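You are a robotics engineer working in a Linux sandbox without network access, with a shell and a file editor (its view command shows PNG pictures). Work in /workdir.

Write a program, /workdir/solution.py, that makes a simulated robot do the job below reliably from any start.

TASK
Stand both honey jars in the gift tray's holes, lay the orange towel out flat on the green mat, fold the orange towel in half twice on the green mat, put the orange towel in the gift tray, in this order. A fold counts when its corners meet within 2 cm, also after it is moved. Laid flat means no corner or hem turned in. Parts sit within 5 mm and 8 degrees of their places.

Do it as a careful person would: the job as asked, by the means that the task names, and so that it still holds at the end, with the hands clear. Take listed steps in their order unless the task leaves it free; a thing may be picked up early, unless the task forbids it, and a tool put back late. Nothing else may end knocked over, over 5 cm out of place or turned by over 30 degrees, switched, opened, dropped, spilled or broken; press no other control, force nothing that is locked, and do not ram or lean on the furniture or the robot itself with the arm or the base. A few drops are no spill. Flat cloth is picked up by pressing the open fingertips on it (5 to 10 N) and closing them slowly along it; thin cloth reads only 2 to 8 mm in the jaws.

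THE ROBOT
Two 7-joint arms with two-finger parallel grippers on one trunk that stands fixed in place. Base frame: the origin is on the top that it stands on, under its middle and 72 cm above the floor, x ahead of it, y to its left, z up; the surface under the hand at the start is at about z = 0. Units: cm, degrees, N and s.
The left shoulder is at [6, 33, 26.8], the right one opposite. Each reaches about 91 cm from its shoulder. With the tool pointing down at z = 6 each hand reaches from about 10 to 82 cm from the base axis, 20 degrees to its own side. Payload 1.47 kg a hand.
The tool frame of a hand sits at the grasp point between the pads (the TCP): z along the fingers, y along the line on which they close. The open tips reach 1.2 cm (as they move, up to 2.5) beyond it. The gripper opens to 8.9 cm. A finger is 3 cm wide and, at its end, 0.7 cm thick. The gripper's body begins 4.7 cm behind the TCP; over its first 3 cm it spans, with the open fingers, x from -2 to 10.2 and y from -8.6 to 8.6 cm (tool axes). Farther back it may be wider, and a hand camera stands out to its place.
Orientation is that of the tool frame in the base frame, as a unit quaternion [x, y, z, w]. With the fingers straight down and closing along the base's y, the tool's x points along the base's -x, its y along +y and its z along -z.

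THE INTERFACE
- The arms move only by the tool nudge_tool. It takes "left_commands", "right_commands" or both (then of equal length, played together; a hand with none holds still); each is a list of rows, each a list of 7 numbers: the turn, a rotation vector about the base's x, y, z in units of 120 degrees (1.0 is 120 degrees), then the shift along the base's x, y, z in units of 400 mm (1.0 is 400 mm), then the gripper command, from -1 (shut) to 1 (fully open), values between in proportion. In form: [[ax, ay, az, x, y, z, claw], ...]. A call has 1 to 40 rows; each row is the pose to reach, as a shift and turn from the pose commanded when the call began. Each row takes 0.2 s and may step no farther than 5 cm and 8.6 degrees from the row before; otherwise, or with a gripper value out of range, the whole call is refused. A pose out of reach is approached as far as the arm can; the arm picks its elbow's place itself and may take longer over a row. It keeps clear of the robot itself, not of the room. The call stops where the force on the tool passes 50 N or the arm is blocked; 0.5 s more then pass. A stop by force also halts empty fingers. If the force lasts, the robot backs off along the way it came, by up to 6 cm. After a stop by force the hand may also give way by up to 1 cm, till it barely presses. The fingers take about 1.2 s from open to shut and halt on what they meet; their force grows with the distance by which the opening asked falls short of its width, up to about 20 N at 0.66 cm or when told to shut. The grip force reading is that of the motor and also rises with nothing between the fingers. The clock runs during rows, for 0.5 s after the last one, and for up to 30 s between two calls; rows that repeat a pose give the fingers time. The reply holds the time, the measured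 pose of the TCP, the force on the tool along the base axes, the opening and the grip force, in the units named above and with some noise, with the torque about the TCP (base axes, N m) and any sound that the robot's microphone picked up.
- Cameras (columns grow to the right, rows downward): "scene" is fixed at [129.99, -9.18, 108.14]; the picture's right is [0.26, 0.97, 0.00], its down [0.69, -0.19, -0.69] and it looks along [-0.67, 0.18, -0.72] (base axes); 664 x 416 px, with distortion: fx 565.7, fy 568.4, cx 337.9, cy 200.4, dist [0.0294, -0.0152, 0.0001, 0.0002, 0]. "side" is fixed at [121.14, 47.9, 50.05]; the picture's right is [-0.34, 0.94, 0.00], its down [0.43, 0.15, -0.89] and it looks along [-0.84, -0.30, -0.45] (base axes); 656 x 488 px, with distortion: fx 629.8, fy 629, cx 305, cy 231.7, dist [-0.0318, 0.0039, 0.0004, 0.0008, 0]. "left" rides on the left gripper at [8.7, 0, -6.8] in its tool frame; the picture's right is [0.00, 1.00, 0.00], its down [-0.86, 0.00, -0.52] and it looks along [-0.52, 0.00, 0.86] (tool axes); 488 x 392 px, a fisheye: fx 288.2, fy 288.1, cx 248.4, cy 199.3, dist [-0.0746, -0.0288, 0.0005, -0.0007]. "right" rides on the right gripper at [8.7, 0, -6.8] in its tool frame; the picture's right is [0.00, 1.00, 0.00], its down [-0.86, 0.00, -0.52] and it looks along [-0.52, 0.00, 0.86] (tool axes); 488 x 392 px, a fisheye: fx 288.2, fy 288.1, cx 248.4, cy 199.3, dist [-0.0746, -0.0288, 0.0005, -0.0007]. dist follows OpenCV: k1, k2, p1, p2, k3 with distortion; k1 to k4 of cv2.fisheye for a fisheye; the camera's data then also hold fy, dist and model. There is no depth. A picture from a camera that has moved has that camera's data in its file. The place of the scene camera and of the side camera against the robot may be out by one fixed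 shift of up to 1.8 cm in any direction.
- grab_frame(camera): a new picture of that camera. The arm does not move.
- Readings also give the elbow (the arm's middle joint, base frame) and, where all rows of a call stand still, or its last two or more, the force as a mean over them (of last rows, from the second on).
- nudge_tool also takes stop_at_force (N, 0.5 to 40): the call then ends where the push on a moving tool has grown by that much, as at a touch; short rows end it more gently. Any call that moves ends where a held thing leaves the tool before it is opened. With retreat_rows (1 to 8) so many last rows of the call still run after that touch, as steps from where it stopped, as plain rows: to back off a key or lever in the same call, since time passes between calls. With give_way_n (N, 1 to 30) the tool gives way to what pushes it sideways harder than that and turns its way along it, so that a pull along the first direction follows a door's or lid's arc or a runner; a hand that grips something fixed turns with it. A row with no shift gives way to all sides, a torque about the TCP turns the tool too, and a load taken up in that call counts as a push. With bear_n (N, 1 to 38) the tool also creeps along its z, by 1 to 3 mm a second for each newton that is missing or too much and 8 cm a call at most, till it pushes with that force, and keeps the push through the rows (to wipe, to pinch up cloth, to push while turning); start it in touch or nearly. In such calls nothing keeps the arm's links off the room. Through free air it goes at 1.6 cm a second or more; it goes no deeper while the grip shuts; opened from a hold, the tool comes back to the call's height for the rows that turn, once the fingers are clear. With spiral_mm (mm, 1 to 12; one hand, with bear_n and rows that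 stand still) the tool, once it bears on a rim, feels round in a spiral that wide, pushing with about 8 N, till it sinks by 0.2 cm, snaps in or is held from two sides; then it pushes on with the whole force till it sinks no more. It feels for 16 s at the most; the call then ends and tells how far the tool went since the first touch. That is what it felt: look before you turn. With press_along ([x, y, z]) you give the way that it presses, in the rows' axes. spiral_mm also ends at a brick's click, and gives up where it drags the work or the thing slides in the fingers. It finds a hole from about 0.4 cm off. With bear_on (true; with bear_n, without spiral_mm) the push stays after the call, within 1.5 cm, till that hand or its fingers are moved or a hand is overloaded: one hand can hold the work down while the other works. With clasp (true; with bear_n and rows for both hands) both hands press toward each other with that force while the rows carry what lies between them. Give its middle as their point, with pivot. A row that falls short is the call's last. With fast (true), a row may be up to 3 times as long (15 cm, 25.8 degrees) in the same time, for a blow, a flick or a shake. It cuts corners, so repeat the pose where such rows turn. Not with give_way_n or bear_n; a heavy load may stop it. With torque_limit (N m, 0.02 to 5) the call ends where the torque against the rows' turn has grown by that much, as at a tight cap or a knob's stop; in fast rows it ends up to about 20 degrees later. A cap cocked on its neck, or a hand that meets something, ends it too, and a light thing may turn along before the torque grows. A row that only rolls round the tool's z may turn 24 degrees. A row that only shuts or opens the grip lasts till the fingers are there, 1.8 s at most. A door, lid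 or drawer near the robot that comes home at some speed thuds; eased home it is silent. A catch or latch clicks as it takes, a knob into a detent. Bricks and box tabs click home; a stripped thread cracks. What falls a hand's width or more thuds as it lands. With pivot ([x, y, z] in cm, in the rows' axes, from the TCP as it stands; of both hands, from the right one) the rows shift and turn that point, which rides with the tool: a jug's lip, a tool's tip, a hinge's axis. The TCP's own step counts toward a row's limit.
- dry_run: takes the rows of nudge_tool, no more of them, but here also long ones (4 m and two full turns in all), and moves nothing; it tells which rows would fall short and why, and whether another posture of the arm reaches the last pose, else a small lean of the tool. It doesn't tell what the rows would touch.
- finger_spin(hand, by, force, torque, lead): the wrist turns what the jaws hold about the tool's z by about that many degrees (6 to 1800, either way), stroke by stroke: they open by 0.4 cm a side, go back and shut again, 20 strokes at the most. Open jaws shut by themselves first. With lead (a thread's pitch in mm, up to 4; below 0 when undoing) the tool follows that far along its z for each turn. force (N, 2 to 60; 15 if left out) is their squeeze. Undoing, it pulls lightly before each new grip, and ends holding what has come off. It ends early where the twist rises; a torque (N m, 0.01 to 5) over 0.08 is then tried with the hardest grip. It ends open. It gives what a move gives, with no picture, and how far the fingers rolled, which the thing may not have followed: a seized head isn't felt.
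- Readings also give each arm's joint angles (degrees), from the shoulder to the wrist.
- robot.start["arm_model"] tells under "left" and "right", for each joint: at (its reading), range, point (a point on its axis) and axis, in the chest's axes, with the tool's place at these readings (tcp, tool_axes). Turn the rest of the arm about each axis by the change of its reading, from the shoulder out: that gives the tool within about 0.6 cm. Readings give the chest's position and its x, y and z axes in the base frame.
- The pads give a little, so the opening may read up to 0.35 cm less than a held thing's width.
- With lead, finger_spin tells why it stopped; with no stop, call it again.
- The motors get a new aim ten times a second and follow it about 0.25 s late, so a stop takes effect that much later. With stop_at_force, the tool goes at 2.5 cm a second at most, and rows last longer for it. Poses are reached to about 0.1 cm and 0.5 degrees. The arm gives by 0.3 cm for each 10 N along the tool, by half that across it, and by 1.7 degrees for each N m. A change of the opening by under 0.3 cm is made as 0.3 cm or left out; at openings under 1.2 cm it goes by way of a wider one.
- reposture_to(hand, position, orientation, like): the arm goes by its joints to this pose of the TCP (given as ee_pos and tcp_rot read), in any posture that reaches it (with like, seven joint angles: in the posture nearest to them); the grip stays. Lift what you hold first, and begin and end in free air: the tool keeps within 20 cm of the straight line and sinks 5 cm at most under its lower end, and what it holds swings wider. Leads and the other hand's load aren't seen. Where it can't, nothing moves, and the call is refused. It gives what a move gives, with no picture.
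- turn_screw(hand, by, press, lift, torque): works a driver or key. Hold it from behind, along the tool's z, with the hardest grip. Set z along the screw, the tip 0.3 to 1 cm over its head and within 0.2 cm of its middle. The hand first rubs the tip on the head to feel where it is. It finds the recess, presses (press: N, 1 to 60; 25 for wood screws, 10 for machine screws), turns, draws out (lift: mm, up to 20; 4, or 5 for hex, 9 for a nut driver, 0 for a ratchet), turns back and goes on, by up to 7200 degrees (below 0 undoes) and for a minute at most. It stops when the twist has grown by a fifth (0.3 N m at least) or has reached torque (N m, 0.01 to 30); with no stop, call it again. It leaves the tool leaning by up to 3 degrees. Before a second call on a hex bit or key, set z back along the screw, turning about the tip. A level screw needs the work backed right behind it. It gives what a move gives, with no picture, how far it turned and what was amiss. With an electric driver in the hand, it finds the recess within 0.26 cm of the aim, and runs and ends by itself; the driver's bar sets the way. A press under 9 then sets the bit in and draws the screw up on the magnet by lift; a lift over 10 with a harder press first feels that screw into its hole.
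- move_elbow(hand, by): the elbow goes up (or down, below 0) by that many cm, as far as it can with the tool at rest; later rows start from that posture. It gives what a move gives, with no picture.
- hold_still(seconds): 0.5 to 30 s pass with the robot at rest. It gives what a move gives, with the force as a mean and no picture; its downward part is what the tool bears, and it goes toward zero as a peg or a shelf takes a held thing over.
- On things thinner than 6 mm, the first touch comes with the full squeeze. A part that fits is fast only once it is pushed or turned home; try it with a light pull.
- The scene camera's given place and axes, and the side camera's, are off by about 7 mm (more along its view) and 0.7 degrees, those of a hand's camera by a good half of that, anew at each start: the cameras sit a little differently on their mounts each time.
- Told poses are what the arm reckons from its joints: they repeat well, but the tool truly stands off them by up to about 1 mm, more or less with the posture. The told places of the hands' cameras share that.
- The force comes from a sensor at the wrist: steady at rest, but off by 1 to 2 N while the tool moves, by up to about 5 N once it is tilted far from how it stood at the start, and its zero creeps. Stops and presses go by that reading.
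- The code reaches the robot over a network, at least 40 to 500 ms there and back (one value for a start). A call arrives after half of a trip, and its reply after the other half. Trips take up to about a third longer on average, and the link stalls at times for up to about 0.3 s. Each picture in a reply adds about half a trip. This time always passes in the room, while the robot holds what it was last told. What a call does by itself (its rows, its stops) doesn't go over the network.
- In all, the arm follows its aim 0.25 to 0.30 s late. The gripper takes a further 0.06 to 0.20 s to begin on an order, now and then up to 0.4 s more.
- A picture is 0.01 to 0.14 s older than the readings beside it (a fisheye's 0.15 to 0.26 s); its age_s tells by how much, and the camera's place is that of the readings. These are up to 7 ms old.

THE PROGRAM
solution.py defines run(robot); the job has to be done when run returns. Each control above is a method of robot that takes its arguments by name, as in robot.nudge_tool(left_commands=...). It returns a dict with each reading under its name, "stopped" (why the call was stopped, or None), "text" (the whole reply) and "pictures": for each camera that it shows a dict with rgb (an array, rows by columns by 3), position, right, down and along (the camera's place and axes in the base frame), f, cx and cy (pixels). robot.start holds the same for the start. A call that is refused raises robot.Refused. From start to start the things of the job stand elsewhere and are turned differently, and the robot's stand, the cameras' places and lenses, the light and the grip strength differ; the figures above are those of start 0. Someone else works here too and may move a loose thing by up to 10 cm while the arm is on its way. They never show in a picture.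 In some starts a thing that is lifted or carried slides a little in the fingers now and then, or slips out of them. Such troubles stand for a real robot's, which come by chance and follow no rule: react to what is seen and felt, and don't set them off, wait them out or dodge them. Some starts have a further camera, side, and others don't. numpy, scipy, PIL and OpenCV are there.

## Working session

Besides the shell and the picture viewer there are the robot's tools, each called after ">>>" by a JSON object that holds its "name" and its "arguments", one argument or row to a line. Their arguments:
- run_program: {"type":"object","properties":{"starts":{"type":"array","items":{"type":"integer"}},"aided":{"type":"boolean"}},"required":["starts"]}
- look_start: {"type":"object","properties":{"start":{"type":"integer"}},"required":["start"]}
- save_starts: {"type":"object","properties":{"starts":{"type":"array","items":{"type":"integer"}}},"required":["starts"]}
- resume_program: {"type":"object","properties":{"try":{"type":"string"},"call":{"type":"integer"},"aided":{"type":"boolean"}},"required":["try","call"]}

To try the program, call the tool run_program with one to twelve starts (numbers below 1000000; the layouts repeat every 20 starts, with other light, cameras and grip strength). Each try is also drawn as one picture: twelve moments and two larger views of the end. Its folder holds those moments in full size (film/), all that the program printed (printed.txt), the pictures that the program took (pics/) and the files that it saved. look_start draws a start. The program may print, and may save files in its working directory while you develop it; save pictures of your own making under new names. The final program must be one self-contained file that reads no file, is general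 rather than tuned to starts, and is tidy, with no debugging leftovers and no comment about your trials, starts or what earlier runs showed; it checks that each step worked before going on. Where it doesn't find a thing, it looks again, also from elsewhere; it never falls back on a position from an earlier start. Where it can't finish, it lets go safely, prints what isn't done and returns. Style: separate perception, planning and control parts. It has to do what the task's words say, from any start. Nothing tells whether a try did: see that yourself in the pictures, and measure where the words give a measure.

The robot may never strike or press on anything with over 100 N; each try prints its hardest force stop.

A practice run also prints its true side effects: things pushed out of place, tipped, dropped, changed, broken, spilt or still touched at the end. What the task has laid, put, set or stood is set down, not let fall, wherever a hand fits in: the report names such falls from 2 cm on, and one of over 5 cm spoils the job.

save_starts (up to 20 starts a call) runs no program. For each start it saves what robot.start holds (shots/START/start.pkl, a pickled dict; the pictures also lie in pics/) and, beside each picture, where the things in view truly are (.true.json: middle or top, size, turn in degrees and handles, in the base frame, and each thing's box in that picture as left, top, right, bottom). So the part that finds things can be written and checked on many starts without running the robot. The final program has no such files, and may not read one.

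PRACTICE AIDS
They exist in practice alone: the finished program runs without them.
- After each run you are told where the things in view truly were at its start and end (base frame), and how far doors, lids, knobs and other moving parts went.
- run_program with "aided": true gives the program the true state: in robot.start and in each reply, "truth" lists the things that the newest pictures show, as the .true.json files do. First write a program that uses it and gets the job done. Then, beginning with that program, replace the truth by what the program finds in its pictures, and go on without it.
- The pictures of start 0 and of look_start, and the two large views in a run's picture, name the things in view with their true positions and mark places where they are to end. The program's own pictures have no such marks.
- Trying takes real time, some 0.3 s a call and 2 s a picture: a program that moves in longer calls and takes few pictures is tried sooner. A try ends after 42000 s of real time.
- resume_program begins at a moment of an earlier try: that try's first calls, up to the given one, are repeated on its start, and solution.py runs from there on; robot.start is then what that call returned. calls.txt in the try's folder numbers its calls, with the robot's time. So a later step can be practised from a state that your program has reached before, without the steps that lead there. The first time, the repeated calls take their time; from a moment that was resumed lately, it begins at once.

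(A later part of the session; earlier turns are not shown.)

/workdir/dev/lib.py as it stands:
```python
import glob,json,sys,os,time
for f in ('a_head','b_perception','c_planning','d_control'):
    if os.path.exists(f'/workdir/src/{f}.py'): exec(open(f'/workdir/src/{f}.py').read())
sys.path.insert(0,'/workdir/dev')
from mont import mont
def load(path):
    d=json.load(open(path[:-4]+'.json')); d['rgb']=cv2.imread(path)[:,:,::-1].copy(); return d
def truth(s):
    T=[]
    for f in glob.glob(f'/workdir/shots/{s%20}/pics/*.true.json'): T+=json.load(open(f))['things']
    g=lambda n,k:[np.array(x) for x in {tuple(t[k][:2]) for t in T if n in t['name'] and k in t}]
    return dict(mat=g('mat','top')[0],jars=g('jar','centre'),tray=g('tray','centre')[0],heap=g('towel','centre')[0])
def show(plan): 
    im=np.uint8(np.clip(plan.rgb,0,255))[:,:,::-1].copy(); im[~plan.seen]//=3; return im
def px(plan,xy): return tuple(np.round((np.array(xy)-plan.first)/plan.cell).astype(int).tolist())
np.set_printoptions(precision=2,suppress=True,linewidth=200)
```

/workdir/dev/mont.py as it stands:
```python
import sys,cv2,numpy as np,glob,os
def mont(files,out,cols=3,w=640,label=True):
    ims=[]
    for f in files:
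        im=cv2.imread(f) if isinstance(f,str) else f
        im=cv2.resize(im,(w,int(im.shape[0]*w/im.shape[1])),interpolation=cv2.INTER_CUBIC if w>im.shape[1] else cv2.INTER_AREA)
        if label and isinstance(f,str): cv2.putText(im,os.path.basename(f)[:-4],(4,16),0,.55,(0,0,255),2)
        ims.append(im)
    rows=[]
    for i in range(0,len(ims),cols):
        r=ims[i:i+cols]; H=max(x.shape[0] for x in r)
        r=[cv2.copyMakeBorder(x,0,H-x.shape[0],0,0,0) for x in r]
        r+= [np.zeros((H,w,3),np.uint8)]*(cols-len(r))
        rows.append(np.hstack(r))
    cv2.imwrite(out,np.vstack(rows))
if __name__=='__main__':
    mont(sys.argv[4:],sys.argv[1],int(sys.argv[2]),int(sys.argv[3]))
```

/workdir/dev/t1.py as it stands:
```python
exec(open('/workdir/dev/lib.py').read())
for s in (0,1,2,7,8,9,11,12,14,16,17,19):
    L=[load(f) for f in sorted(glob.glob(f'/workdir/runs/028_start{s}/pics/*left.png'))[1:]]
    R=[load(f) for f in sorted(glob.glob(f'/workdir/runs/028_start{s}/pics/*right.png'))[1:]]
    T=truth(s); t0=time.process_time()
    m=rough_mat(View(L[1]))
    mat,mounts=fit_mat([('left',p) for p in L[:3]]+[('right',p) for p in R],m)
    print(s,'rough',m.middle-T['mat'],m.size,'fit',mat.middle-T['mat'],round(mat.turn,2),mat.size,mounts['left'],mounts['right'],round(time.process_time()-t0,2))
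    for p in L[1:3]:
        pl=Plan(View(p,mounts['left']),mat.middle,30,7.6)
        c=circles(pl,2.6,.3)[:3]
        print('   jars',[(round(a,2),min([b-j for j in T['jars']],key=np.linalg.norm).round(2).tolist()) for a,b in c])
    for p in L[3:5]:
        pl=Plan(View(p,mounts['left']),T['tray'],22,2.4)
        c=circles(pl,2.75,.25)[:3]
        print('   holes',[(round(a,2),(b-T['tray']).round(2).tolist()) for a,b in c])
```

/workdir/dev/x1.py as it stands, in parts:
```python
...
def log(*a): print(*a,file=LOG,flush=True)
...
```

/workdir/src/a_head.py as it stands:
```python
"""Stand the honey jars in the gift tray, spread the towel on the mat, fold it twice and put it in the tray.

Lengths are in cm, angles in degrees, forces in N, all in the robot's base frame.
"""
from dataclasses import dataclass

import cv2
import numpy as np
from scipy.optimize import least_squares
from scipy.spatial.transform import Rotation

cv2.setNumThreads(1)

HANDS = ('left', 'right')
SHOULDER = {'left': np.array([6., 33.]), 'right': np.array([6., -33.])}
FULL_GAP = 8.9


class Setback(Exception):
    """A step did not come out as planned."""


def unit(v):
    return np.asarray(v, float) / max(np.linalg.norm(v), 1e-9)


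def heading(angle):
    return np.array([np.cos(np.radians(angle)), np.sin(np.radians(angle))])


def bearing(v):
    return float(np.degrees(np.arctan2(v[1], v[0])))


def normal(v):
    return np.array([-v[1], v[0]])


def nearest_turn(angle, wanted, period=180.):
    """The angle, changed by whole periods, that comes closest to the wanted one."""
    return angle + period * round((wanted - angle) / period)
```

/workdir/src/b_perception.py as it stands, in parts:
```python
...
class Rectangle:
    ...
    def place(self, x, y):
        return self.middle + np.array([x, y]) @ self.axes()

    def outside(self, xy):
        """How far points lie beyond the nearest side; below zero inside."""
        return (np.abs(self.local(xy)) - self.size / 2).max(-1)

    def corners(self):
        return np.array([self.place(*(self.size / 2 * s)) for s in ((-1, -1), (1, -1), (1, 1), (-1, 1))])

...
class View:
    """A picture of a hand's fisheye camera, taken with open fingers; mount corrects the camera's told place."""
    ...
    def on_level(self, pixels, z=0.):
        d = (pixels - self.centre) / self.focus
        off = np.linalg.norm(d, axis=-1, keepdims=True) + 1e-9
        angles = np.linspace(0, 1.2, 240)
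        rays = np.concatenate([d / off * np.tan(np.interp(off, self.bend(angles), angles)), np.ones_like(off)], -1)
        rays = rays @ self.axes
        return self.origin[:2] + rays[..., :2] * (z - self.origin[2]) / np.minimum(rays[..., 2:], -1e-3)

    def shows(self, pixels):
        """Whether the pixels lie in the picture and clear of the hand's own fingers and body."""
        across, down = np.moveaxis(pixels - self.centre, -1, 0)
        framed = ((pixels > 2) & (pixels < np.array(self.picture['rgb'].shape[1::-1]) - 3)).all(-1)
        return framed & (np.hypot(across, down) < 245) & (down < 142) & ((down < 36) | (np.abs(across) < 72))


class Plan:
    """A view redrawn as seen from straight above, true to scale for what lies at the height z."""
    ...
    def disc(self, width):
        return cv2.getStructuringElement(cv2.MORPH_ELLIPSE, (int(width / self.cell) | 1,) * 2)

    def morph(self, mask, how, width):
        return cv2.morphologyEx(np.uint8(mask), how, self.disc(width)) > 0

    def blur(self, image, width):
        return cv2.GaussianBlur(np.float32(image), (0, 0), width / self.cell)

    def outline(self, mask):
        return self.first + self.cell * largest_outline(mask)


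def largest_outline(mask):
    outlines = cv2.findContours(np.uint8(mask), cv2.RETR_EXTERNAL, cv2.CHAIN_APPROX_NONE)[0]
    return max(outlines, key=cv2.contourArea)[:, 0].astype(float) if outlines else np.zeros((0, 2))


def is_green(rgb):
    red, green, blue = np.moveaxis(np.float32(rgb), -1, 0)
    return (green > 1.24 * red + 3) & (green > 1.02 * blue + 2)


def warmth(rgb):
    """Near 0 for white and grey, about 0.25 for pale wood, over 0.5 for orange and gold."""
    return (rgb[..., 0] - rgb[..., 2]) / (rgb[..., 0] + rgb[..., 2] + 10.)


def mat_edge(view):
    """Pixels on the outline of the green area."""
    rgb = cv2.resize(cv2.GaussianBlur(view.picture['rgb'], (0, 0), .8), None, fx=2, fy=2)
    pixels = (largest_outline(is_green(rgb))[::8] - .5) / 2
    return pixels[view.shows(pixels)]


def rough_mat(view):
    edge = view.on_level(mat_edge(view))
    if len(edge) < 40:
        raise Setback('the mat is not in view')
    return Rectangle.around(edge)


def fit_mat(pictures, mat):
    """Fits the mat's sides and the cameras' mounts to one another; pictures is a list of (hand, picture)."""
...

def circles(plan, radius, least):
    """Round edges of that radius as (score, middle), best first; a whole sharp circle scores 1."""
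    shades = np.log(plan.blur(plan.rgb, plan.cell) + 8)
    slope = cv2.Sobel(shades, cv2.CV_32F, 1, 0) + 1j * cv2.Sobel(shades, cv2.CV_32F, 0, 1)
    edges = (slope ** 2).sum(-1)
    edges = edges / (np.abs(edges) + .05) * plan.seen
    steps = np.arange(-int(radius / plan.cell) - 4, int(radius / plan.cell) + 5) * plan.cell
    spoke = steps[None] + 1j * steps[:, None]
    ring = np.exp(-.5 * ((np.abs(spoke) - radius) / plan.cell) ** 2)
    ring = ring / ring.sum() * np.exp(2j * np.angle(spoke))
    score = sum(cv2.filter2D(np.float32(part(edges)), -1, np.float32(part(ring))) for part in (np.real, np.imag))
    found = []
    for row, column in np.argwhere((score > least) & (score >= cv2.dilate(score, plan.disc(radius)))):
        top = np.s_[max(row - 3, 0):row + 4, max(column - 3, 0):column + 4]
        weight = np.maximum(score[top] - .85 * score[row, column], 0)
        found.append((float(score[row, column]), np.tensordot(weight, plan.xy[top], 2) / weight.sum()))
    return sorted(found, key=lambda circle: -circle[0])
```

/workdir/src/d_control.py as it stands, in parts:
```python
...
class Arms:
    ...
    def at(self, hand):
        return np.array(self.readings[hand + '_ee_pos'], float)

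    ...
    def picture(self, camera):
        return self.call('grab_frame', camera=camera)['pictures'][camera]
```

```bash
cd /workdir && python3 - <<'EOF'
s=open('src/b_perception.py').read()
old=s[s.index('def mat_edge(view):'):s.index('def rough_mat')]
new='''def snap_to_edge(rgb, pixels):
    """Moves pixels near an edge of the mat's green to the steepest place of that edge."""
    red = cv2.GaussianBlur(np.float32(rgb[..., 0]), (0, 0), .9)
    slope = np.dstack([cv2.Sobel(red, cv2.CV_32F, 1, 0), cv2.Sobel(red, cv2.CV_32F, 0, 1)])
    offsets = np.linspace(-2.5, 2.5, 11)
    for _ in range(2):
        across = cv2.remap(slope, np.float32(pixels[None]), None, cv2.INTER_LINEAR)[0]
        across /= np.linalg.norm(across, axis=1, keepdims=True) + 1e-6
        samples = cv2.remap(slope, np.float32(pixels + offsets[:, None, None] * across), None, cv2.INTER_LINEAR)
        weight = np.maximum((samples * across).sum(-1), 0) ** 3 + 1e-6
        pixels = pixels + (offsets @ weight / weight.sum(0))[:, None] * across
    return pixels


def mat_edge(view):
    """Pixels on the outline of the green area."""
    pixels = largest_outline(is_green(cv2.GaussianBlur(view.picture['rgb'], (0, 0), .8)))[::4]
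    pixels = pixels[view.shows(pixels)]
    return snap_to_edge(view.picture['rgb'], pixels) if len(pixels) else pixels


'''
open('src/b_perception.py','w').write(s.replace(old,new))
EOF
python3 dev/t1.py | grep -v holes | cut -c1-170
```

```text
0 rough [0.1  0.15] [45.57 50.56] fit [ 0.01 -0.04] -0.12 [45.96 50.95] [ 0.11 -0.12 -0.4  -0.13 -0.01 -0.49] [-0.09 -0.05 -0.23 -0.12  0.06  0.06] 0.41
   jars [(0.9, [0.04, -0.04]), (0.53, [-0.01, 0.02]), (0.51, [-0.01, -4.98])]
   jars [(0.92, [-0.02, -0.07]), (0.83, [0.01, -0.23]), (0.76, [-11.21, 6.16])]
1 rough [1.09 0.01] [45.83 50.95] fit [ 0.1  -0.04] 0.14 [45.98 51.05] [ 0.5   0.1  -0.21 -0.03 -0.51  0.22] [ 0.04  0.05 -0.33  0.3   0.13 -0.  ] 0.38
   jars [(0.94, [-0.04, 0.0]), (0.81, [-0.22, 0.07]), (0.59, [-0.26, -4.97])]
   jars [(0.96, [0.13, 0.06]), (0.94, [0.08, 0.04]), (0.77, [-12.64, 8.38])]
2 rough [-0.18  0.33] [45.27 50.22] fit [ 0.13 -0.02] 0.04 [46.   51.09] [ 0.13 -0.19 -0.75 -0.28  0.38  0.13] [ 0.17 -0.42 -0.29  0.18  0.02  0.12] 0.4
   jars [(0.92, [0.05, 0.12]), (0.56, [0.37, -5.15]), (0.51, [8.51, -28.75])]
   jars [(0.93, [0.07, 0.07]), (0.87, [0.05, -0.09]), (0.78, [-9.52, 5.41])]
7 rough [ 0.21 -0.29] [45.16 49.81] fit [-0.12 -0.  ] -0.11 [46.02 51.03] [ 0.33  0.06 -1.16  0.31  0.29  0.46] [ 0.05  0.45 -0.57  0.13 -0.46 -0.25] 0.38
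   jars [(0.96, [-0.09, 0.13]), (0.56, [-0.17, 0.05]), (0.55, [-11.72, -23.19])]
   jars [(0.97, [-0.04, 0.05]), (0.94, [-0.07, 0.1]), (0.77, [-10.62, 10.15])]
8 rough [ 0.38 -0.15] [45.21 50.32] fit [0.09 0.02] 0.02 [45.96 51.02] [ 0.27 -0.01 -0.78  0.16 -0.   -0.49] [ 0.14 -0.75  0.51  0.11 -0.03 -0.01] 0.38
   jars [(0.96, [0.03, -0.01]), (0.71, [-0.0, 0.0]), (0.62, [0.38, -4.96])]
   jars [(0.95, [0.12, 0.05]), (0.92, [0.13, -0.01]), (0.76, [-8.96, 7.25])]
9 rough [ 0.05 -0.6 ] [46.37 51.32] fit [-0.05 -0.05] 0.06 [45.85 50.86] [ 0.15  0.19  0.33  0.33  0.13 -0.09] [ 0.13  0.28  0.09  0.18 -0.46  0.37] 0.41
   jars [(0.95, [-0.05, -0.04]), (0.94, [-0.04, 0.07]), (0.56, [0.01, -4.77])]
   jars [(0.94, [-0.14, 0.05]), (0.94, [-0.1, 0.06]), (0.78, [-13.56, 9.97])]
11 rough [0.77 0.13] [46.2  51.33] fit [ 0.02 -0.03] -0.01 [45.97 50.99] [ 0.65 -0.07  0.17 -0.01 -0.12 -0.07] [-0.06  0.22 -0.48 -0.24  0.17 -0.31] 0.37
   jars [(0.94, [0.03, 0.09]), (0.89, [-0.14, 0.05]), (0.56, [-0.29, -4.93])]
   jars [(0.95, [0.1, 0.09]), (0.92, [-0.0, 0.03]), (0.78, [-12.34, 9.24])]
12 rough [0.23 0.13] [45.6  50.56] fit [ 0.29 -0.08] -0.2 [46.04 51.03] [ 0.15 -0.4  -0.53  0.18  0.18 -0.19] [ 0.16 -0.17 -0.37  0.09  0.17 -0.34] 0.34
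   jars [(0.92, [0.22, 0.07]), (0.52, [0.16, 0.11]), (0.45, [-1.06, -39.39])]
   jars [(0.94, [0.31, -0.05]), (0.88, [0.32, -0.17]), (0.75, [-6.47, 6.73])]
14 rough [ 0.25 -0.55] [45.99 51.03] fit [-0.15  0.23] 0.19 [45.76 50.77] [0.25 0.46 0.17 0.33 0.01 0.39] [-0.49  0.54  0.98 -0.23  0.06  0.16] 0.4
   jars [(0.92, [-0.01, 0.18]), (0.5, [-23.85, -27.31]), (0.47, [15.54, -29.38])]
   jars [(0.95, [-0.09, 0.11]), (0.88, [-0.25, -0.12]), (0.77, [-13.69, 5.77])]
16 rough [-0.54 -0.6 ] [47.12 52.1 ] fit [-0.05  0.08] 0.05 [46.04 51.06] [-0.15  0.3   0.86  0.27  0.17  0.  ] [-0.1   0.28  0.17 -0.07  0.01  0.38] 0.41
   jars [(0.5, [13.52, -24.52]), (0.5, [-0.09, 0.11]), (0.48, [1.3, -0.56])]
   jars [(0.9, [0.05, 0.15]), (0.77, [-10.68, 4.65]), (0.77, [0.05, -0.22])]
17 rough [ 0.03 -0.04] [45.84 50.77] fit [-0.07  0.11] -0.18 [46.16 51.14] [ 0.06  0.17 -0.41  0.01  0.08  0.12] [ 0.65  0.15  0.39  0.23 -0.13  0.47] 0.43
   jars [(0.95, [-0.07, 0.23]), (0.53, [16.17, -26.65]), (0.48, [1.84, -4.53])]
   jars [(0.96, [0.0, 0.08]), (0.92, [0.0, 0.04]), (0.79, [-11.74, 10.52])]
19 rough [ 0.35 -0.29] [46.33 51.59] fit [ 0.03 -0.02] 0.04 [45.86 50.91] [ 0.24  0.36  0.4  -0.08 -0.05  0.03] [-0.21  0.01 -0.6   0.16 -0.47  0.3 ] 0.37
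   jars [(0.95, [0.04, -0.04]), (0.57, [0.92, -5.01]), (0.53, [0.01, 0.07])]
   jars [(0.96, [0.08, 0.05]), (0.94, [0.09, -0.06]), (0.75, [-6.78, 6.77])]
```

```bash
cd /workdir && cat > dev/t2.py <<'EOF'
exec(open('/workdir/dev/lib.py').read())
ims=[]
for s,k in ((0,3),(12,3),(7,0),(16,2)):
    L=[load(f) for f in sorted(glob.glob(f'/workdir/runs/028_start{s}/pics/*left.png'))[1:]]
    T=truth(s)
    mat,mounts=fit_mat([('left',p) for p in L[:3]],rough_mat(View(L[1])))
    pl=Plan(View(L[k],mounts['left']),T['tray'],22,3.6,.1); im=show(pl)
    for c in Rectangle(T['tray'],0,np.array([36,22])).corners(): cv2.circle(im,px(pl,c),3,(255,0,0),1)
    for y in (7,-7): cv2.circle(im,px(pl,T['tray']+[-14.2,y]),2,(255,0,0),1)
    ims.append(im)
mont(ims,'dev/m.png',4,440)
EOF
python3 dev/t2.py
```

```text
(no output)
```

View /workdir/dev/m.png

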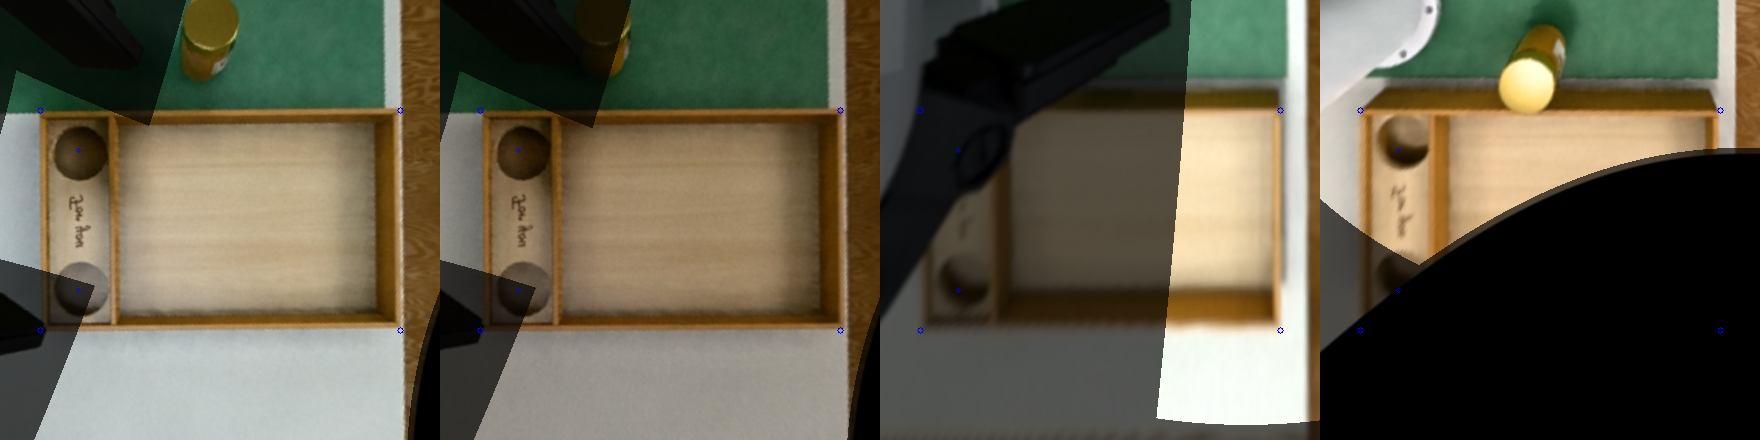

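```bash
cd /workdir && cat > dev/t3.py <<'EOF'
exec(open('/workdir/dev/lib.py').read())
D=[]
for s in (0,2,8,11,19):
    L=[load(f) for f in sorted(glob.glob(f'/workdir/runs/028_start{s}/pics/*left.png'))[1:]]
    T=truth(s)
    mat,mounts=fit_mat([('left',p) for p in L[:3]],rough_mat(View(L[1])))
    D.append((L,T,mounts['left'],mat.middle-T['mat']))
for z in (1.6,2.0,2.4,2.8,3.2):
  for r in (2.75,2.9):
    out=[]
    for k in (2,3,4):
        v=[]
        for L,T,m,e in D:
            h=T['tray']+[-14,-7]
            c=[c for c in circles(Plan(View(L[k],m),h,6,z,.1),r,.1) if np.linalg.norm(c[1]-h)<1.5]
            if c: v.append([c[0][0],*(c[0][1]-T['tray']-e)])
        out.append(np.mean(v,0))
    print(z,r,*out)
for r in (2.5,2.6,2.7):
  for z in (7.2,7.6,8.):
    v=[]
    for L,T,m,e in D:
        for j in T['jars']:
            c=[c for c in circles(Plan(View(L[2],m),j,6,z,.1),r,.1) if np.linalg.norm(c[1]-j)<1.5]
            if c: v.append([c[0][0],*(c[0][1]-j-e)])
    print('lid',r,z,np.mean(v,0))
EOF
python3 dev/t3.py; grep -h -i "jar" runs/002_start0/printed.txt | cut -c1-400 | head
```

```text
1.6 2.75 [  0.77 -14.52  -6.37] [  0.87 -14.43  -7.23] [  0.53 -14.32  -7.14]
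1.6 2.9 [  0.8  -14.53  -6.26] [  0.88 -14.45  -7.21] [  0.58 -14.31  -7.27]
2.0 2.75 [  0.78 -14.4   -6.66] [  0.88 -14.33  -7.14] [  0.55 -14.29  -7.08]
2.0 2.9 [  0.8  -14.4   -6.57] [  0.85 -14.34  -7.13] [  0.56 -14.28  -7.2 ]
2.4 2.75 [  0.79 -14.29  -6.94] [  0.89 -14.24  -7.06] [  0.57 -14.25  -7.  ]
2.4 2.9 [  0.79 -14.19  -7.05] [  0.82 -14.24  -7.05] [  0.53 -14.25  -7.14]
2.8 2.75 [  0.8  -14.16  -7.23] [  0.89 -14.14  -6.97] [  0.58 -14.21  -6.93]
2.8 2.9 [  0.78 -14.03  -7.42] [  0.77 -14.11  -7.  ] [  0.51 -14.22  -7.08]
3.2 2.75 [  0.8  -14.04  -7.52] [  0.88 -14.05  -6.88] [  0.57 -14.17  -6.86]
3.2 2.9 [  0.76 -13.84  -7.84] [  0.71 -13.98  -7.  ] [  0.49 -14.18  -7.03]
lid 2.5 7.2 [0.97 0.02 0.14]
lid 2.5 7.6 [0.96 0.01 0.  ]
lid 2.5 8.0 [ 0.95  0.   -0.14]
lid 2.6 7.2 [0.94 0.02 0.12]
lid 2.6 7.6 [ 0.92  0.01 -0.02]
lid 2.6 8.0 [ 0.88 -0.   -0.18]
lid 2.7 7.2 [0.85 0.01 0.08]
lid 2.7 7.6 [ 0.8  -0.01 -0.09]
lid 2.7 8.0 [ 0.76 -0.03 -0.29]
[{'name': 'little honey jar', 'centre': [42.1, 20.3, 3.8], 'size': [5.2, 5.2, 7.6], 'yaw': 66.0, 'tilt': 0, 'foot_top_z': [0.0, 7.6]}, {'name': 'little honey jar', 'centre': [42.7, 30.6, 3.8], 'size': [5.2, 5.2, 7.6], 'yaw': 115.0, 'tilt': 0, 'foot_top_z': [0.0, 7.6]}, {'name': 'orange towel', 'centre': [49.5, -22.0, 2.1], 'corners': [[42.9, -31.1, 3.9], [61.4, -16.7, 0.7], [53.9, -10.2, 2.0], [38
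[{'name': 'little honey jar', 'centre': [42.1, 20.3, 3.8], 'size': [5.2, 5.2, 7.6], 'yaw': 66.0, 'tilt': 0, 'foot_top_z': [0.0, 7.6]}, {'name': 'little honey jar', 'centre': [42.7, 30.6, 3.8], 'size': [5.2, 5.2, 7.6], 'yaw': 115.0, 'tilt': 0, 'foot_top_z': [0.0, 7.6]}, {'name': 'orange towel', 'centre': [49.5, -22.0, 2.1], 'corners': [[42.9, -31.1, 3.9], [61.4, -16.7, 0.7], [53.9, -10.2, 2.0], [38
```

```bash
cd /workdir && python3 - <<'EOF'
s=open('src/a_head.py').read()
s=s.replace('''FULL_GAP = 8.9
''','''FULL_GAP = 8.9

JAR_RADIUS, JAR_HEIGHT, LID_RADIUS = 2.6, 7.6, 2.52
TRAY_SIZE, TRAY_RIM, TRAY_FLOOR = np.array([36., 21.8]), 3.6, .5
HOLES, HOLE_RADIUS, HOLE_RIM = ((-14.2, -7.), (-14.2, 7.)), 2.78, 2.5
COMPARTMENT = (3.5, 0.)
TOWEL_LENGTH, TOWEL_WIDTH = 43., 31.5
''')
open('src/a_head.py','w').write(s)
s=open('src/b_perception.py').read()
s=s[:s.index('def circles(')]+'''def edge_directions(plan):
    """For each cell twice the direction of its edge, as a complex number of size 1 where the edge is clear."""
    shades = np.log(plan.blur(plan.rgb, plan.cell) + 8)
    slope = cv2.Sobel(shades, cv2.CV_32F, 1, 0) + 1j * cv2.Sobel(shades, cv2.CV_32F, 0, 1)
    edges = (slope ** 2).sum(-1)
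    return edges / (np.abs(edges) + .05) * plan.seen


def ring(radius, middle=(0., 0.)):
    """A drawing of a circle: its points and their normals as complex numbers."""
    spokes = np.exp(2j * np.pi * np.arange(0, 1, .01 / radius))
    return complex(*middle) + radius * spokes, spokes


def frame(size):
    corners = Rectangle(np.zeros(2), 0., size).corners() @ [1, 1j]
    sides = [np.linspace(a, b, int(8 * abs(b - a))) for a, b in zip(corners, np.roll(corners, -1))]
    return np.concatenate(sides), np.concatenate([np.full(len(s), 1j * np.exp(1j * np.angle(s[1] - s[0]))) for s in sides])


def match(plan, edges, points, normals):
    """How well a drawing fits the edges at each cell, from -1 to 1."""
    half = int(np.abs(np.r_[points.real, points.imag]).max() / plan.cell) + 4
    stencil = np.zeros((2 * half + 1,) * 2, complex)
    cells = np.int32(np.round([points.imag / plan.cell, points.real / plan.cell])) + half
    np.add.at(stencil, tuple(cells), normals ** 2 / len(points))
    return sum(cv2.filter2D(np.float32(part(edges)), -1, plan.blur(part(stencil), .9 * plan.cell),
                            borderType=cv2.BORDER_CONSTANT) for part in (np.real, np.imag))


def circles(plan, radius, least):
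    """Middles of round edges of that radius, the clearest first."""
    score = match(plan, edge_directions(plan), *ring(radius))
    peaks = np.argwhere((score > least) & (score >= cv2.dilate(score, plan.disc(4 * radius))))
    found = []
    for row, column in sorted(peaks, key=lambda peak: -score[tuple(peak)]):
        top = np.s_[max(row - 3, 0):row + 4, max(column - 3, 0):column + 4]
        weight = np.maximum(score[top] - .85 * score[row, column], 0)
        found.append(np.tensordot(weight, plan.xy[top], 2) / weight.sum())
    return found


def find_tray(view):
    """The tray by its rim and its holes, which lie at its own minus x end; None if it isn't seen well."""
    plan = Plan(view, view.origin[:2], 45., TRAY_RIM - .3, .35)
    edges = edge_directions(plan)
    parts = [frame(TRAY_SIZE)] + [ring(HOLE_RADIUS, hole) for hole in HOLES]
    points, normals = (np.concatenate(part) for part in zip(*parts))

    def best_at(turn):
        spin = np.exp(1j * np.radians(turn))
        score = match(plan, edges, points * spin, normals * spin)
        return score.max(), turn, plan.xy[np.unravel_index(score.argmax(), score.shape)]

    rough = max((best_at(turn) for turn in range(-180, 180, 4)), key=lambda fit: fit[0])[1]
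    score, turn, middle = max((best_at(rough + k / 2) for k in range(-5, 6)), key=lambda fit: fit[0])
    print('    tray score', round(score,2))
    return Rectangle(middle, turn, TRAY_SIZE) if score > .5 else None


def find_hole(view, near):
    found = circles(Plan(view, near, 5., HOLE_RIM, .1), HOLE_RADIUS, .3)
    return next((hole for hole in found if np.linalg.norm(hole - near) < 1.2), None)


def find_lids(view, near, reach, z=JAR_HEIGHT):
    """Middles of golden lids at the height z."""
    plan = Plan(view, near, reach, z, .1 if reach < 16 else .15)
    lids = []
    for middle in circles(plan, LID_RADIUS, .6):
        red, green, blue = plan.rgb[np.linalg.norm(plan.xy - middle, axis=-1) < .8 * LID_RADIUS].mean(0)
        if green > 1.08 * blue and 1.4 * green > red > .85 * green:
            lids.append(middle)
    return lids


def find_heap(view, mat, tray):
    """The place where orange stripes lie thickest on the table, or None."""
    plan = Plan(view, view.origin[:2], 45., 2., .25)
    warm = warmth(plan.blur(plan.rgb, .2))
    pale_or_green = (warm < .22) & (plan.rgb.max(-1) > 45) & plan.seen
    table = plan.morph(plan.morph(pale_or_green, cv2.MORPH_OPEN, .8), cv2.MORPH_CLOSE, 5.)
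    orange = (warm > .38) & (plan.rgb[..., 0] > 1.25 * plan.rgb[..., 1])
    stripes = orange & table & plan.seen & (tray.outside(plan.xy) > 2.5) & (mat.outside(plan.xy) < 30)
    density = plan.blur(stripes, 3.)
    print('    density',round(density.max(),2))
    return plan.xy[np.unravel_index(density.argmax(), density.shape)] if density.max() > .08 else None


class Silhouette:
    """The outline of the cloth that lies on the mat."""

    def __init__(self, view, mat, z=.3):
        plan = Plan(view, mat.middle, 32., z)
        on_mat = plan.seen & (mat.outside(plan.xy) < -.6) & (clear_of_robot(plan.xy) > 1.)
        cloth = plan.morph(on_mat & ~is_green(plan.blur(plan.rgb, .12)), cv2.MORPH_OPEN, .7)
        self.outline = plan.outline(cloth)
        if len(self.outline) < 100:
            raise Setback('the towel is not on the mat')
        self.outline = view.on_level(snap_to_edge(view.picture['rgb'], view.pixels(
            np.c_[self.outline, np.full(len(self.outline), z)])), z)
        self.inside = plan.xy[cloth]

    def tip(self, direction):
        """The point that sticks out farthest in that direction, and the way from it into the cloth."""
        tip = self.outline[np.argmax(self.outline @ direction)]
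        return tip, unit(self.inside[np.linalg.norm(self.inside - tip, axis=1) < 4.5].mean(0) - tip)


def clear_of_robot(xy):
    return np.min([np.linalg.norm(xy - place, axis=-1) - radius for place, radius in FEET], axis=0)
'''
open('src/b_perception.py','w').write(s)
s=open('src/a_head.py').read()
s=s.replace("FULL_GAP = 8.9\n","FEET = ((SHOULDER['left'], 6.3), (SHOULDER['right'], 6.3), (np.zeros(2), 6.3))\nFULL_GAP = 8.9\n")
open('src/a_head.py','w').write(s)
EOF
cat > dev/t4.py <<'EOF'
exec(open('/workdir/dev/lib.py').read())
for s in (0,1,2,7,8,9,11,12,14,16,17,19):
    L=[load(f) for f in sorted(glob.glob(f'/workdir/runs/028_start{s}/pics/*left.png'))[1:]]
    R=[load(f) for f in sorted(glob.glob(f'/workdir/runs/028_start{s}/pics/*right.png'))[1:]]
    T=truth(s)
    mat,mounts=fit_mat([('left',p) for p in L[:3]]+[('right',p) for p in R],rough_mat(View(L[1])))
    print(s)
    t0=time.process_time()
    for k in (0,3):
        tr=find_tray(View(L[k],mounts['left']))
        if tr: print('  tray',k,tr.middle-T['tray'],tr.turn,[ (lambda h: None if h is None else h-T['tray'])(find_hole(View(L[k],mounts['left']),tr.place(*h))) for h in HOLES],round(time.process_time()-t0,1))
    tr=Rectangle(T['tray'],0,TRAY_SIZE)
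    print('  lids',[[min([b-j for j in T['jars']],key=np.linalg.norm) for b in find_lids(View(L[k],mounts['left']),mat.middle,32)] for k in (1,2)])
    print('  heap',[(lambda h: None if h is None else h-T['heap'])(find_heap(View(p,mounts['right']),mat,tr)) for p in R])
EOF
python3 dev/t4.py | tr '\n' ' ' | sed 's/array//g; s/  */ /g; s/ \([0-9]*\) tray score/\n\1 tray score/g'
```

```text
0 tray score 0.48 tray score 0.73 tray 3 [0.24 0.14] 0.5 [([-14.21, -6.95]), ([-14.12, 7.03])] 1.5 lids [[([ 0.03, -0.03])], [([-0.01, -0.05]), ([-0. , -0.17]), ([-11.23, 6.29])]] density 0.29 density 0.26 heap [([3.52, 5.2 ]), ([1.34, 1.61])]
1 tray score 0.52 tray 0 [ 7.09 -32.14] -90.0 [([ 0.02, -17.62]), None] 0.8 tray score 0.7 tray 3 [0.32 0.06] 0.5 [([-14.11, -7.07]), ([-14.03, 6.95])] 1.5 lids [[([-0.04, 0.03]), ([-0.23, 0.05])], [([0.12, 0.06]), ([0.07, 0.03]), ([-12.66, 8.46])]] density 0.34 density 0.35 heap [([3.49, 4.9 ]), ([3.68, 5.35])]
2 tray score 0.44 tray score 0.71 tray 3 [ 0.39 -0.19] 0.0 [([-14.08, -7.09]), ([-14.1 , 6.93])] 1.5 lids [[([0.03, 0.12])], [([0.1, 0.1]), ([ 0.06, -0.05]), ([-9.59, 5.51])]] density 0.28 density 0.29 heap [([3.69, 5.19]), ([3.47, 4.85])]
7 tray score 0.31 tray score 0.48 lids [[], [([-0.03, 0.04]), ([-0.07, 0.11]), ([-10.59, 10.19])]] density 0.17 density 0.31 heap [([5.62, 5.19]), ([3.29, 5.04])]
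8 tray score 0.38 tray score 0.72 tray 3 [ 0.26 -0.1 ] 0.0 [([-14.12, -7.02]), ([-14.09, 6.99])] 1.6 lids [[([0.03, 0.02]), ([ 0.02, -0.07])], [([0.11, 0.06]), ([ 0.12, -0.02]), ([-8.99, 7.32])]] density 0.26 density 0.28 heap [([3.57, 5.3 ]), ([3.2 , 4.69])]
9 tray score 0.4 tray score 0.68 tray 3 [ 0.01 -0.04] 0.5 [([-14.31, -6.94]), ([-14.23, 7.02])] 1.5 lids [[([-0.05, 0.06]), ([-0.06, -0.01])], [([-0.14, 0.05]), ([-0.1 , 0.05]), ([-13.55, 9.99])]] density 0.32 density 0.32 heap [([3.28, 4.91]), ([3.5, 5.3])]
11 tray score 0.45 tray score 0.71 tray 3 [ 0.41 -0.01] 0.5 [([-14.21, -7.01]), ([-14.1 , 6.99])] 1.5 lids [[([0.01, 0.09]), ([-0.13, 0.04])], [([0.09, 0.09]), ([0. , 0.02]), ([-12.39, 9.34])]] density 0.28 density 0.29 heap [([3.52, 4.95]), ([3.29, 4.95])]
12 tray score 0.45 tray score 0.74 tray 3 [0.31 0.2 ] 0.5 [([-13.97, -7.01]), ([-13.9 , 7.04])] 1.5 lids [[([0.2 , 0.08])], [([ 0.31, -0.03]), ([ 0.29, -0.13]), ([-6.49, 6.88])]] density 0.32 density 0.32 heap [([3.46, 4.66]), ([3.42, 4.86])]
14 tray score 0.46 tray score 0.72 tray 3 [-0.16 0.47] 1.0 [([-14.38, -6.74]), ([-14.41, 7.19])] 1.5 lids [[([-0.03, 0.2 ])], [([-0.11, 0.12]), ([-0.25, -0.04]), ([-13.72, 5.86])]] density 0.29 density 0.28 heap [([3.19, 5.45]), ([3.15, 5.34])]
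16 tray score 0.29 tray score 0.45 lids [[], [([0.03, 0.17]), ([-0. , -0.13]), ([-10.64, 4.7 ])]] density 0.14 density 0.31 heap [([-5.77, 52.85]), ([3.22, 5.16])]
17 tray score 0.3 tray score 0.46 lids [[([-0.06, 0.21])], [([-0. , 0.08]), ([-0.01, 0.05]), ([-11.75, 10.56])]] density 0.13 density 0.29 heap [([-4.88, 47.54]), ([3.14, 5.02])]
19 tray score 0.31 tray score 0.7 tray 3 [ 0.3 -0.1] 0.5 [([-14.19, -7.03]), ([-14.12, 6.98])] 1.6 lids [[([ 0.02, -0.02])], [([0.08, 0.06]), ([ 0.08, -0.06]), ([-6.8 , 6.83])]] density 0.25 density 0.27 heap [([3.52, 5.3 ]), ([3.22, 4.58])] 
```

```bash
cd /workdir
sed -n '/^def find_tray/,$p' src/b_perception.py
```

```text
def find_tray(view):
    """The tray by its rim and its holes, which lie at its own minus x end; None if it isn't seen well."""
    plan = Plan(view, view.origin[:2], 45., TRAY_RIM - .3, .35)
    edges = edge_directions(plan)
    parts = [frame(TRAY_SIZE)] + [ring(HOLE_RADIUS, hole) for hole in HOLES]
    points, normals = (np.concatenate(part) for part in zip(*parts))

    def best_at(turn):
        spin = np.exp(1j * np.radians(turn))
        score = match(plan, edges, points * spin, normals * spin)
        return score.max(), turn, plan.xy[np.unravel_index(score.argmax(), score.shape)]

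    rough = max((best_at(turn) for turn in range(-180, 180, 4)), key=lambda fit: fit[0])[1]
    score, turn, middle = max((best_at(rough + k / 2) for k in range(-5, 6)), key=lambda fit: fit[0])
    print('    tray score', round(score,2))
    return Rectangle(middle, turn, TRAY_SIZE) if score > .5 else None


def find_hole(view, near):
    found = circles(Plan(view, near, 5., HOLE_RIM, .1), HOLE_RADIUS, .3)
    return next((hole for hole in found if np.linalg.norm(hole - near) < 1.2), None)


def find_lids(view, near, reach, z=JAR_HEIGHT):
    """Middles of golden lids at the height z."""
    plan = Plan(view, near, reach, z, .1 if reach < 16 else .15)
    lids = []
    for middle in circles(plan, LID_RADIUS, .6):
        red, green, blue = plan.rgb[np.linalg.norm(plan.xy - middle, axis=-1) < .8 * LID_RADIUS].mean(0)
        if green > 1.08 * blue and 1.4 * green > red > .85 * green:
            lids.append(middle)
    return lids


def find_heap(view, mat, tray):
    """The place where orange stripes lie thickest on the table, or None."""
    plan = Plan(view, view.origin[:2], 45., 2., .25)
    warm = warmth(plan.blur(plan.rgb, .2))
    pale_or_green = (warm < .22) & (plan.rgb.max(-1) > 45) & plan.seen
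    table = plan.morph(plan.morph(pale_or_green, cv2.MORPH_OPEN, .8), cv2.MORPH_CLOSE, 5.)
    orange = (warm > .38) & (plan.rgb[..., 0] > 1.25 * plan.rgb[..., 1])
    stripes = orange & table & plan.seen & (tray.outside(plan.xy) > 2.5) & (mat.outside(plan.xy) < 30)
    density = plan.blur(stripes, 3.)
    print('    density',round(density.max(),2))
    return plan.xy[np.unravel_index(density.argmax(), density.shape)] if density.max() > .08 else None


class Silhouette:
    """The outline of the cloth that lies on the mat."""

    def __init__(self, view, mat, z=.3):
        plan = Plan(view, mat.middle, 32., z)
        on_mat = plan.seen & (mat.outside(plan.xy) < -.6) & (clear_of_robot(plan.xy) > 1.)
        cloth = plan.morph(on_mat & ~is_green(plan.blur(plan.rgb, .12)), cv2.MORPH_OPEN, .7)
        self.outline = plan.outline(cloth)
        if len(self.outline) < 100:
            raise Setback('the towel is not on the mat')
        self.outline = view.on_level(snap_to_edge(view.picture['rgb'], view.pixels(
            np.c_[self.outline, np.full(len(self.outline), z)])), z)
        self.inside = plan.xy[cloth]

    def tip(self, direction):
        """The point that sticks out farthest in that direction, and the way from it into the cloth."""
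        tip = self.outline[np.argmax(self.outline @ direction)]
        return tip, unit(self.inside[np.linalg.norm(self.inside - tip, axis=1) < 4.5].mean(0) - tip)


def clear_of_robot(xy):
    return np.min([np.linalg.norm(xy - place, axis=-1) - radius for place, radius in FEET], axis=0)
```

```bash
cd /workdir && for r in 014 022 025; do echo "== $r"; sed -n '/^def run/,$p' runs/${r}_start0/solution.py; cut -c1-200 runs/${r}_start0/printed.txt | tail -12; done
```

```text
== 014
def run(robot):
    b=Bot(robot)
    c=b.truth()[:,:2]; H=('left','right')
    mn,mf=(c[0]+c[3])/2,(c[2]+c[1])/2
    u=unit(mf-mn)
    pinch6(b,{'left':(mn+u*1.2,tool(0),(0,0),4),'right':(mf-u*1.2,tool(0),(0,0),4)},mode=1)
    xl,xr=b.pos('left')[0]-.2,b.pos('right')[0]+.2
    def both(y,z,step=3,**kw): b.move({'left':([xl,y,z],tool(0),0),'right':([xr,y,z],tool(0),0)},step=step,**kw); b.st()
    both(10,26); b.corners('up','side')
    both(-8,25); both(22,3.3,2.5)
    release(b,H)
    c=b.look('fold1')[:,:2]; b.shot('side'); b.st()
    xm=(c[0,0]+c[1,0]+c[2,0]+c[3,0])/4; yo=c[:,1].mean()
    b.move({'left':([xm,30,15],tool(0),4)})
    pinch6(b,{'left':((xm,yo+21.3-.8),tool(0),(0,-.5),4),'right':((xm,yo+.8),tool(0),(0,.5),4)},z=2.55); b.shot('left'); b.shot('right')
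    yl,yr=b.pos('left')[1],b.pos('right')[1]
    def both(x,z,step=3,**kw): b.move({'left':([x,yl,z],tool(0),0),'right':([x,yr,z],tool(0),0)},step=step,**kw); b.st()
    both(xm,21); b.corners('up','side')
    both(55,20); both(31,3.6,2)
    release(b,H)
    c=b.look('fold2')[:,:2]; b.shot('side')
up corners [[26.8, 11.5, 3.1], [57.9, 10.1, 3.3], [58.4, 10.1, 3.5], [27.9, 8.2, 3.0]] open 0.07 top 24.9 d [31.1, 0.5, 30.6, 3.5]
 t 200.3 | l [28.52, -8.04, 24.95] F[0.3, 0.0, -0.5] w0.29 g9.0 | r [57.11, -8.05, 25.0] F[0.0, 0.2, -0.3] w0.29 g7.7
 t 204.8 | l [28.39, 20.02, 4.78] F[0.2, 0.0, 0.2] w0.29 g9.3 | r [57.04, 18.47, 5.92] F[-0.2, 0.0, -0.1] w0.29 g7.4
fold1 corners [[26.1, 1.0, 0.1], [57.7, -0.3, 0.4], [57.8, -0.8, 0.4], [26.6, 0.4, 0.9]] open 0.51 top 1.4 d [31.6, 0.5, 31.2, 1.1]
 t 213.6 | l [42.02, 10.02, 36.02] F[0.2, 0.1, -0.1] w8.89 g0.0 | r [34.98, -30.1, 24.82] F[-0.1, 0.2, -0.2] w4.05 g0.1
 pressed t 222.7 | l [42.01, 20.51, 2.59] F[-0.5, 0.4, 3.7] w4.05 g0.1 | r [42.08, 0.87, 2.63] F[0.1, 0.0, 0.9] w4.07 g0.9
pinched 6.2 t 228.9 | l [42.13, 20.08, 2.66] F[0.0, 1.8, 6.7] w0.24 g20.5 | r [42.08, 1.34, 2.68] F[-0.3, -0.7, 3.6] w0.0 g16.1
 t 232.2 | l [41.91, 20.03, 20.81] F[0.4, -0.1, -0.3] w0.2 g20.0 | r [41.98, 1.38, 20.94] F[-0.2, 0.2, -0.1] w0.0 g16.7
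up corners [[30.1, 18.1, 0.1], [55.6, 19.5, 0.1], [55.9, 19.2, 0.1], [30.1, 17.3, 0.9]] open 0.21 top 19.6 d [25.5, 0.4, 25.9, 1.1]
 t 235.3 | l [54.95, 20.11, 19.98] F[0.2, 0.1, -0.2] w0.2 g19.1 | r [55.05, 1.41, 19.97] F[-0.1, 0.2, 0.0] w0.0 g16.5
 t 240.0 | l [31.11, 20.1, 3.58] F[-0.1, -0.2, 1.9] w0.2 g19.9 | r [31.03, 1.29, 3.61] F[0.0, 0.1, 0.0] w0.0 g16.4
fold2 corners [[40.4, 18.8, 0.1], [54.5, 19.3, 0.1], [55.0, 18.9, 0.1], [39.6, 17.7, 0.1]] open 0.27 top 3.5 d [14.1, 0.6, 15.4, 1.4]
== 022
def run(robot):
    b=Bot(robot); H=('left','right')
    c=b.truth('start')[:,:2]; M=c.mean(0); u=unit(c[1]+c[2]-c[0]-c[3]); n=np.array([-u[1],u[0]]); a=np.degrees(np.arctan2(u[1],u[0]))
    b.move({'left':([42,25,15],tool(0),7),'right':([42,-5,15],tool(-90),7)}); spin_to(b,'left',0,270)
    c0=cs(b)
    wide3(b,{'left':(M+n*20.,270+a),'right':(M+n*1.3,-90+a)}); print((cs(b)-c0).round(1).tolist())
    yl,yr=10+9.35,10-9.35
    def both(x,z,a=0,step=3,**kw): b.move({'left':([x,yl,z],Ry(-a)*tool(270),0),'right':([x,yr,z],Ry(-a)*tool(-90),0)},step=step,**kw); b.st()
    b.move({h:(b.pos(h)+[0,0,16],None,0) for h in H},step=3); b.corners('up','side')
    both(52,17); b.truth(); both(39,8,15,2); b.truth(); both(33,3.2,35,2); b.corners('down','side')
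    b.move({h:(None,None,3) for h in H})
    b.move({h:(b.pos(h)+[-3,0,4],None,3) for h in H},step=2)
    b.move({'left':([40,25,20],tool(270),4),'right':([35,-25,20],tool(0),4)}); spin_to(b,'left',270,0)
    b.look('fold2'); b.shot('side')
start corners [[26.1, 1.0, 0.1], [57.7, -0.3, 0.4], [57.8, -0.8, 0.4], [26.6, 0.4, 0.9]] open 0.51 top 1.4 d [31.6, 0.5, 31.2, 1.1]
 gathered t 228.8 | l [42.98, 20.01, 2.76] F[0.8, 0.0, 4.3] w2.97 g0.4 | r [42.15, 1.43, 2.75] F[0.0, 1.0, 4.7] w2.93 g1.4
 shut 5.3 t 230.6 | l [42.67, 20.14, 2.92] F[0.4, -0.4, 0.2] w0.4 g17.1 | r [41.92, 1.29, 2.87] F[0.2, 0.3, 0.3] w0.4 g14.5
[[1.9, 0.5, 0.0], [-3.1, -0.1, -0.1], [-3.1, 0.0, -0.1], [2.9, 0.0, 0.0]]
up corners [[40.4, 2.5, 0.5], [43.1, 0.5, 3.5], [43.0, -0.1, 3.7], [39.4, 0.0, 4.0]] open 0.08 top 19.4 d [4.5, 0.6, 3.6, 4.4]
 t 235.1 | l [52.03, 19.36, 16.99] F[0.3, 0.0, -0.1] w0.4 g20.2 | r [52.16, 0.66, 17.05] F[0.0, 0.3, -0.2] w0.4 g19.5
 corners [[48.5, 1.7, 0.1], [52.6, -0.4, 1.7], [52.7, -1.0, 1.9], [49.6, -0.9, 2.3]] open 0.07 top 17.5 d [4.9, 0.6, 3.1, 3.6]
 t 237.6 | l [38.93, 19.36, 8.03] F[0.6, 0.0, -0.2] w0.35 g20.0 | r [38.84, 0.68, 8.01] F[0.2, 0.2, -0.2] w0.4 g20.0
 corners [[47.8, 1.5, 0.1], [49.6, -0.5, 2.0], [49.9, -0.9, 2.2], [47.8, -1.0, 0.3]] open 0.2 top 8.4 d [3.3, 0.5, 2.8, 2.5]
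 t 241.2 | l [33.04, 19.35, 3.2] F[0.4, 0.0, 0.0] w0.35 g19.9 | r [33.08, 0.64, 3.22] F[0.3, 0.3, 0.5] w0.4 g20.1
down corners [[49.8, 1.6, 0.1], [47.3, -0.6, 0.6], [47.3, -0.9, 0.8], [46.1, -1.1, 0.1]] open 0.26 top 3.5 d [3.4, 0.4, 1.4, 4.6]
fold2 corners [[49.8, 1.6, 0.1], [47.3, -0.6, 0.6], [47.4, -0.9, 0.9], [46.1, -1.1, 0.1]] open 0.27 top 2.1 d [3.4, 0.4, 1.5, 4.6]
== 025
def run(robot):
    b=Bot(robot); H=('left','right')
    c=b.truth('start')[:,:2]; M=c.mean(0); u=unit(c[1]+c[2]-c[0]-c[3]); n=np.array([-u[1],u[0]]); a=np.degrees(np.arctan2(u[1],u[0]))
    b.move({'left':([42,25,15],tool(0),7),'right':([42,-5,15],tool(-90),7)}); spin_to(b,'left',0,270)
    c0=cs(b); goals={'left':(M+n*20.,270+a),'right':(M+n*1.3,-90+a)}; W=7.8; F=5
    b.move({h:([*g[0],tipz(W)+4.5],tool(g[1]),W) for h,g in goals.items()}); b.move({h:([*g[0],tipz(W)+.4],tool(g[1]),W) for h,g in goals.items()},step=2)
    P={h:b.pos(h) for h in goals}
    b.play({h:[(P[h],tool(g[1]),x) for x in [W]+list(np.linspace(W,2.0,6)[1:])] for h,g in goals.items()},bear_n=F); b.st(' gathered'); print((cs(b)-c0).round(1).tolist())
    b.move({h:([*g[0],b.pos(h)[2]+.4],None,2) for h,g in goals.items()})
    b.move({h:(None,None,.85) for h in H}); b.st('held');  print((cs(b)-c0).round(1).tolist()); b.shot('right')
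    b.move({h:(None,None,.5) for h in H}); b.st('held');  print((cs(b)-c0).round(1).tolist())
    b.move({h:(b.pos(h)+[0,0,4],None,.5) for h in H},step=2); b.st(); print((cs(b)-c0).round(1).tolist()); b.shot('right')
    b.move({h:(b.pos(h)+[0,0,13],None,.5) for h in H},step=2); b.st(); b.corners('up','side'); b.shot('right')
    b.move({h:(None,None,0) for h in H}); b.st(); b.truth()
    b.move({h:(b.pos(h)+[0,0,3],None,0) for h in H}); b.st(); b.truth(); b.shot('right')
held t 236.4 | l [42.69, 20.12, 2.95] F[0.3, -0.2, 0.0] w0.84 g0.6 | r [41.91, 1.26, 2.91] F[0.1, 0.3, 0.5] w0.88 g0.9
[[2.4, -0.1, 0.0], [-3.1, -0.3, -0.2], [-3.1, -0.2, -0.2], [2.9, -0.2, 0.0]]
held t 239.1 | l [42.69, 20.12, 2.95] F[0.3, -0.2, -0.1] w0.44 g8.2 | r [41.91, 1.26, 2.93] F[-0.1, 0.1, 0.3] w1.32 g1.4
[[2.1, 0.3, 0.0], [-3.0, -0.1, -0.1], [-3.0, 0.0, -0.1], [2.5, 0.2, 0.0]]
 t 240.3 | l [42.68, 20.13, 6.92] F[0.4, -0.1, -0.2] w0.44 g7.2 | r [41.85, 1.25, 6.82] F[0.0, 0.3, -0.4] w0.53 g4.7
[[3.3, 0.4, 0.0], [-4.7, -0.1, -0.1], [-4.7, 0.0, -0.1], [3.9, 0.1, 0.0]]
 t 243.1 | l [42.68, 20.16, 19.91] F[0.4, -0.2, -0.2] w0.44 g7.4 | r [41.9, 1.23, 19.88] F[0.1, 0.3, -0.3] w0.53 g5.5
up corners [[42.2, 0.9, 3.0], [43.2, 0.3, 4.7], [43.3, -0.1, 4.7], [39.7, 0.0, 5.1]] open 0.07 top 20.4 d [2.1, 0.4, 3.6, 3.4]
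 t 250.0 | l [42.68, 20.17, 19.91] F[0.4, -0.1, -0.1] w0.4 g19.8 | r [41.89, 1.28, 19.83] F[0.2, 0.3, -0.4] w0.53 g4.8
 corners [[41.7, 0.9, 3.0], [42.9, 0.3, 4.6], [42.9, -0.1, 4.7], [39.7, -0.1, 5.0]] open 0.06 top 20.3 d [2.1, 0.4, 3.2, 3.0]
 t 251.1 | l [42.69, 20.15, 22.97] F[0.6, 0.1, 0.2] w0.4 g20.6 | r [41.91, 1.27, 22.84] F[0.0, 0.1, -0.2] w0.53 g5.0
 corners [[41.8, 1.0, 6.0], [43.1, 0.3, 7.6], [43.2, -0.1, 7.7], [39.4, 0.0, 8.1]] open 0.06 top 23.4 d [2.2, 0.4, 3.8, 3.3]
```

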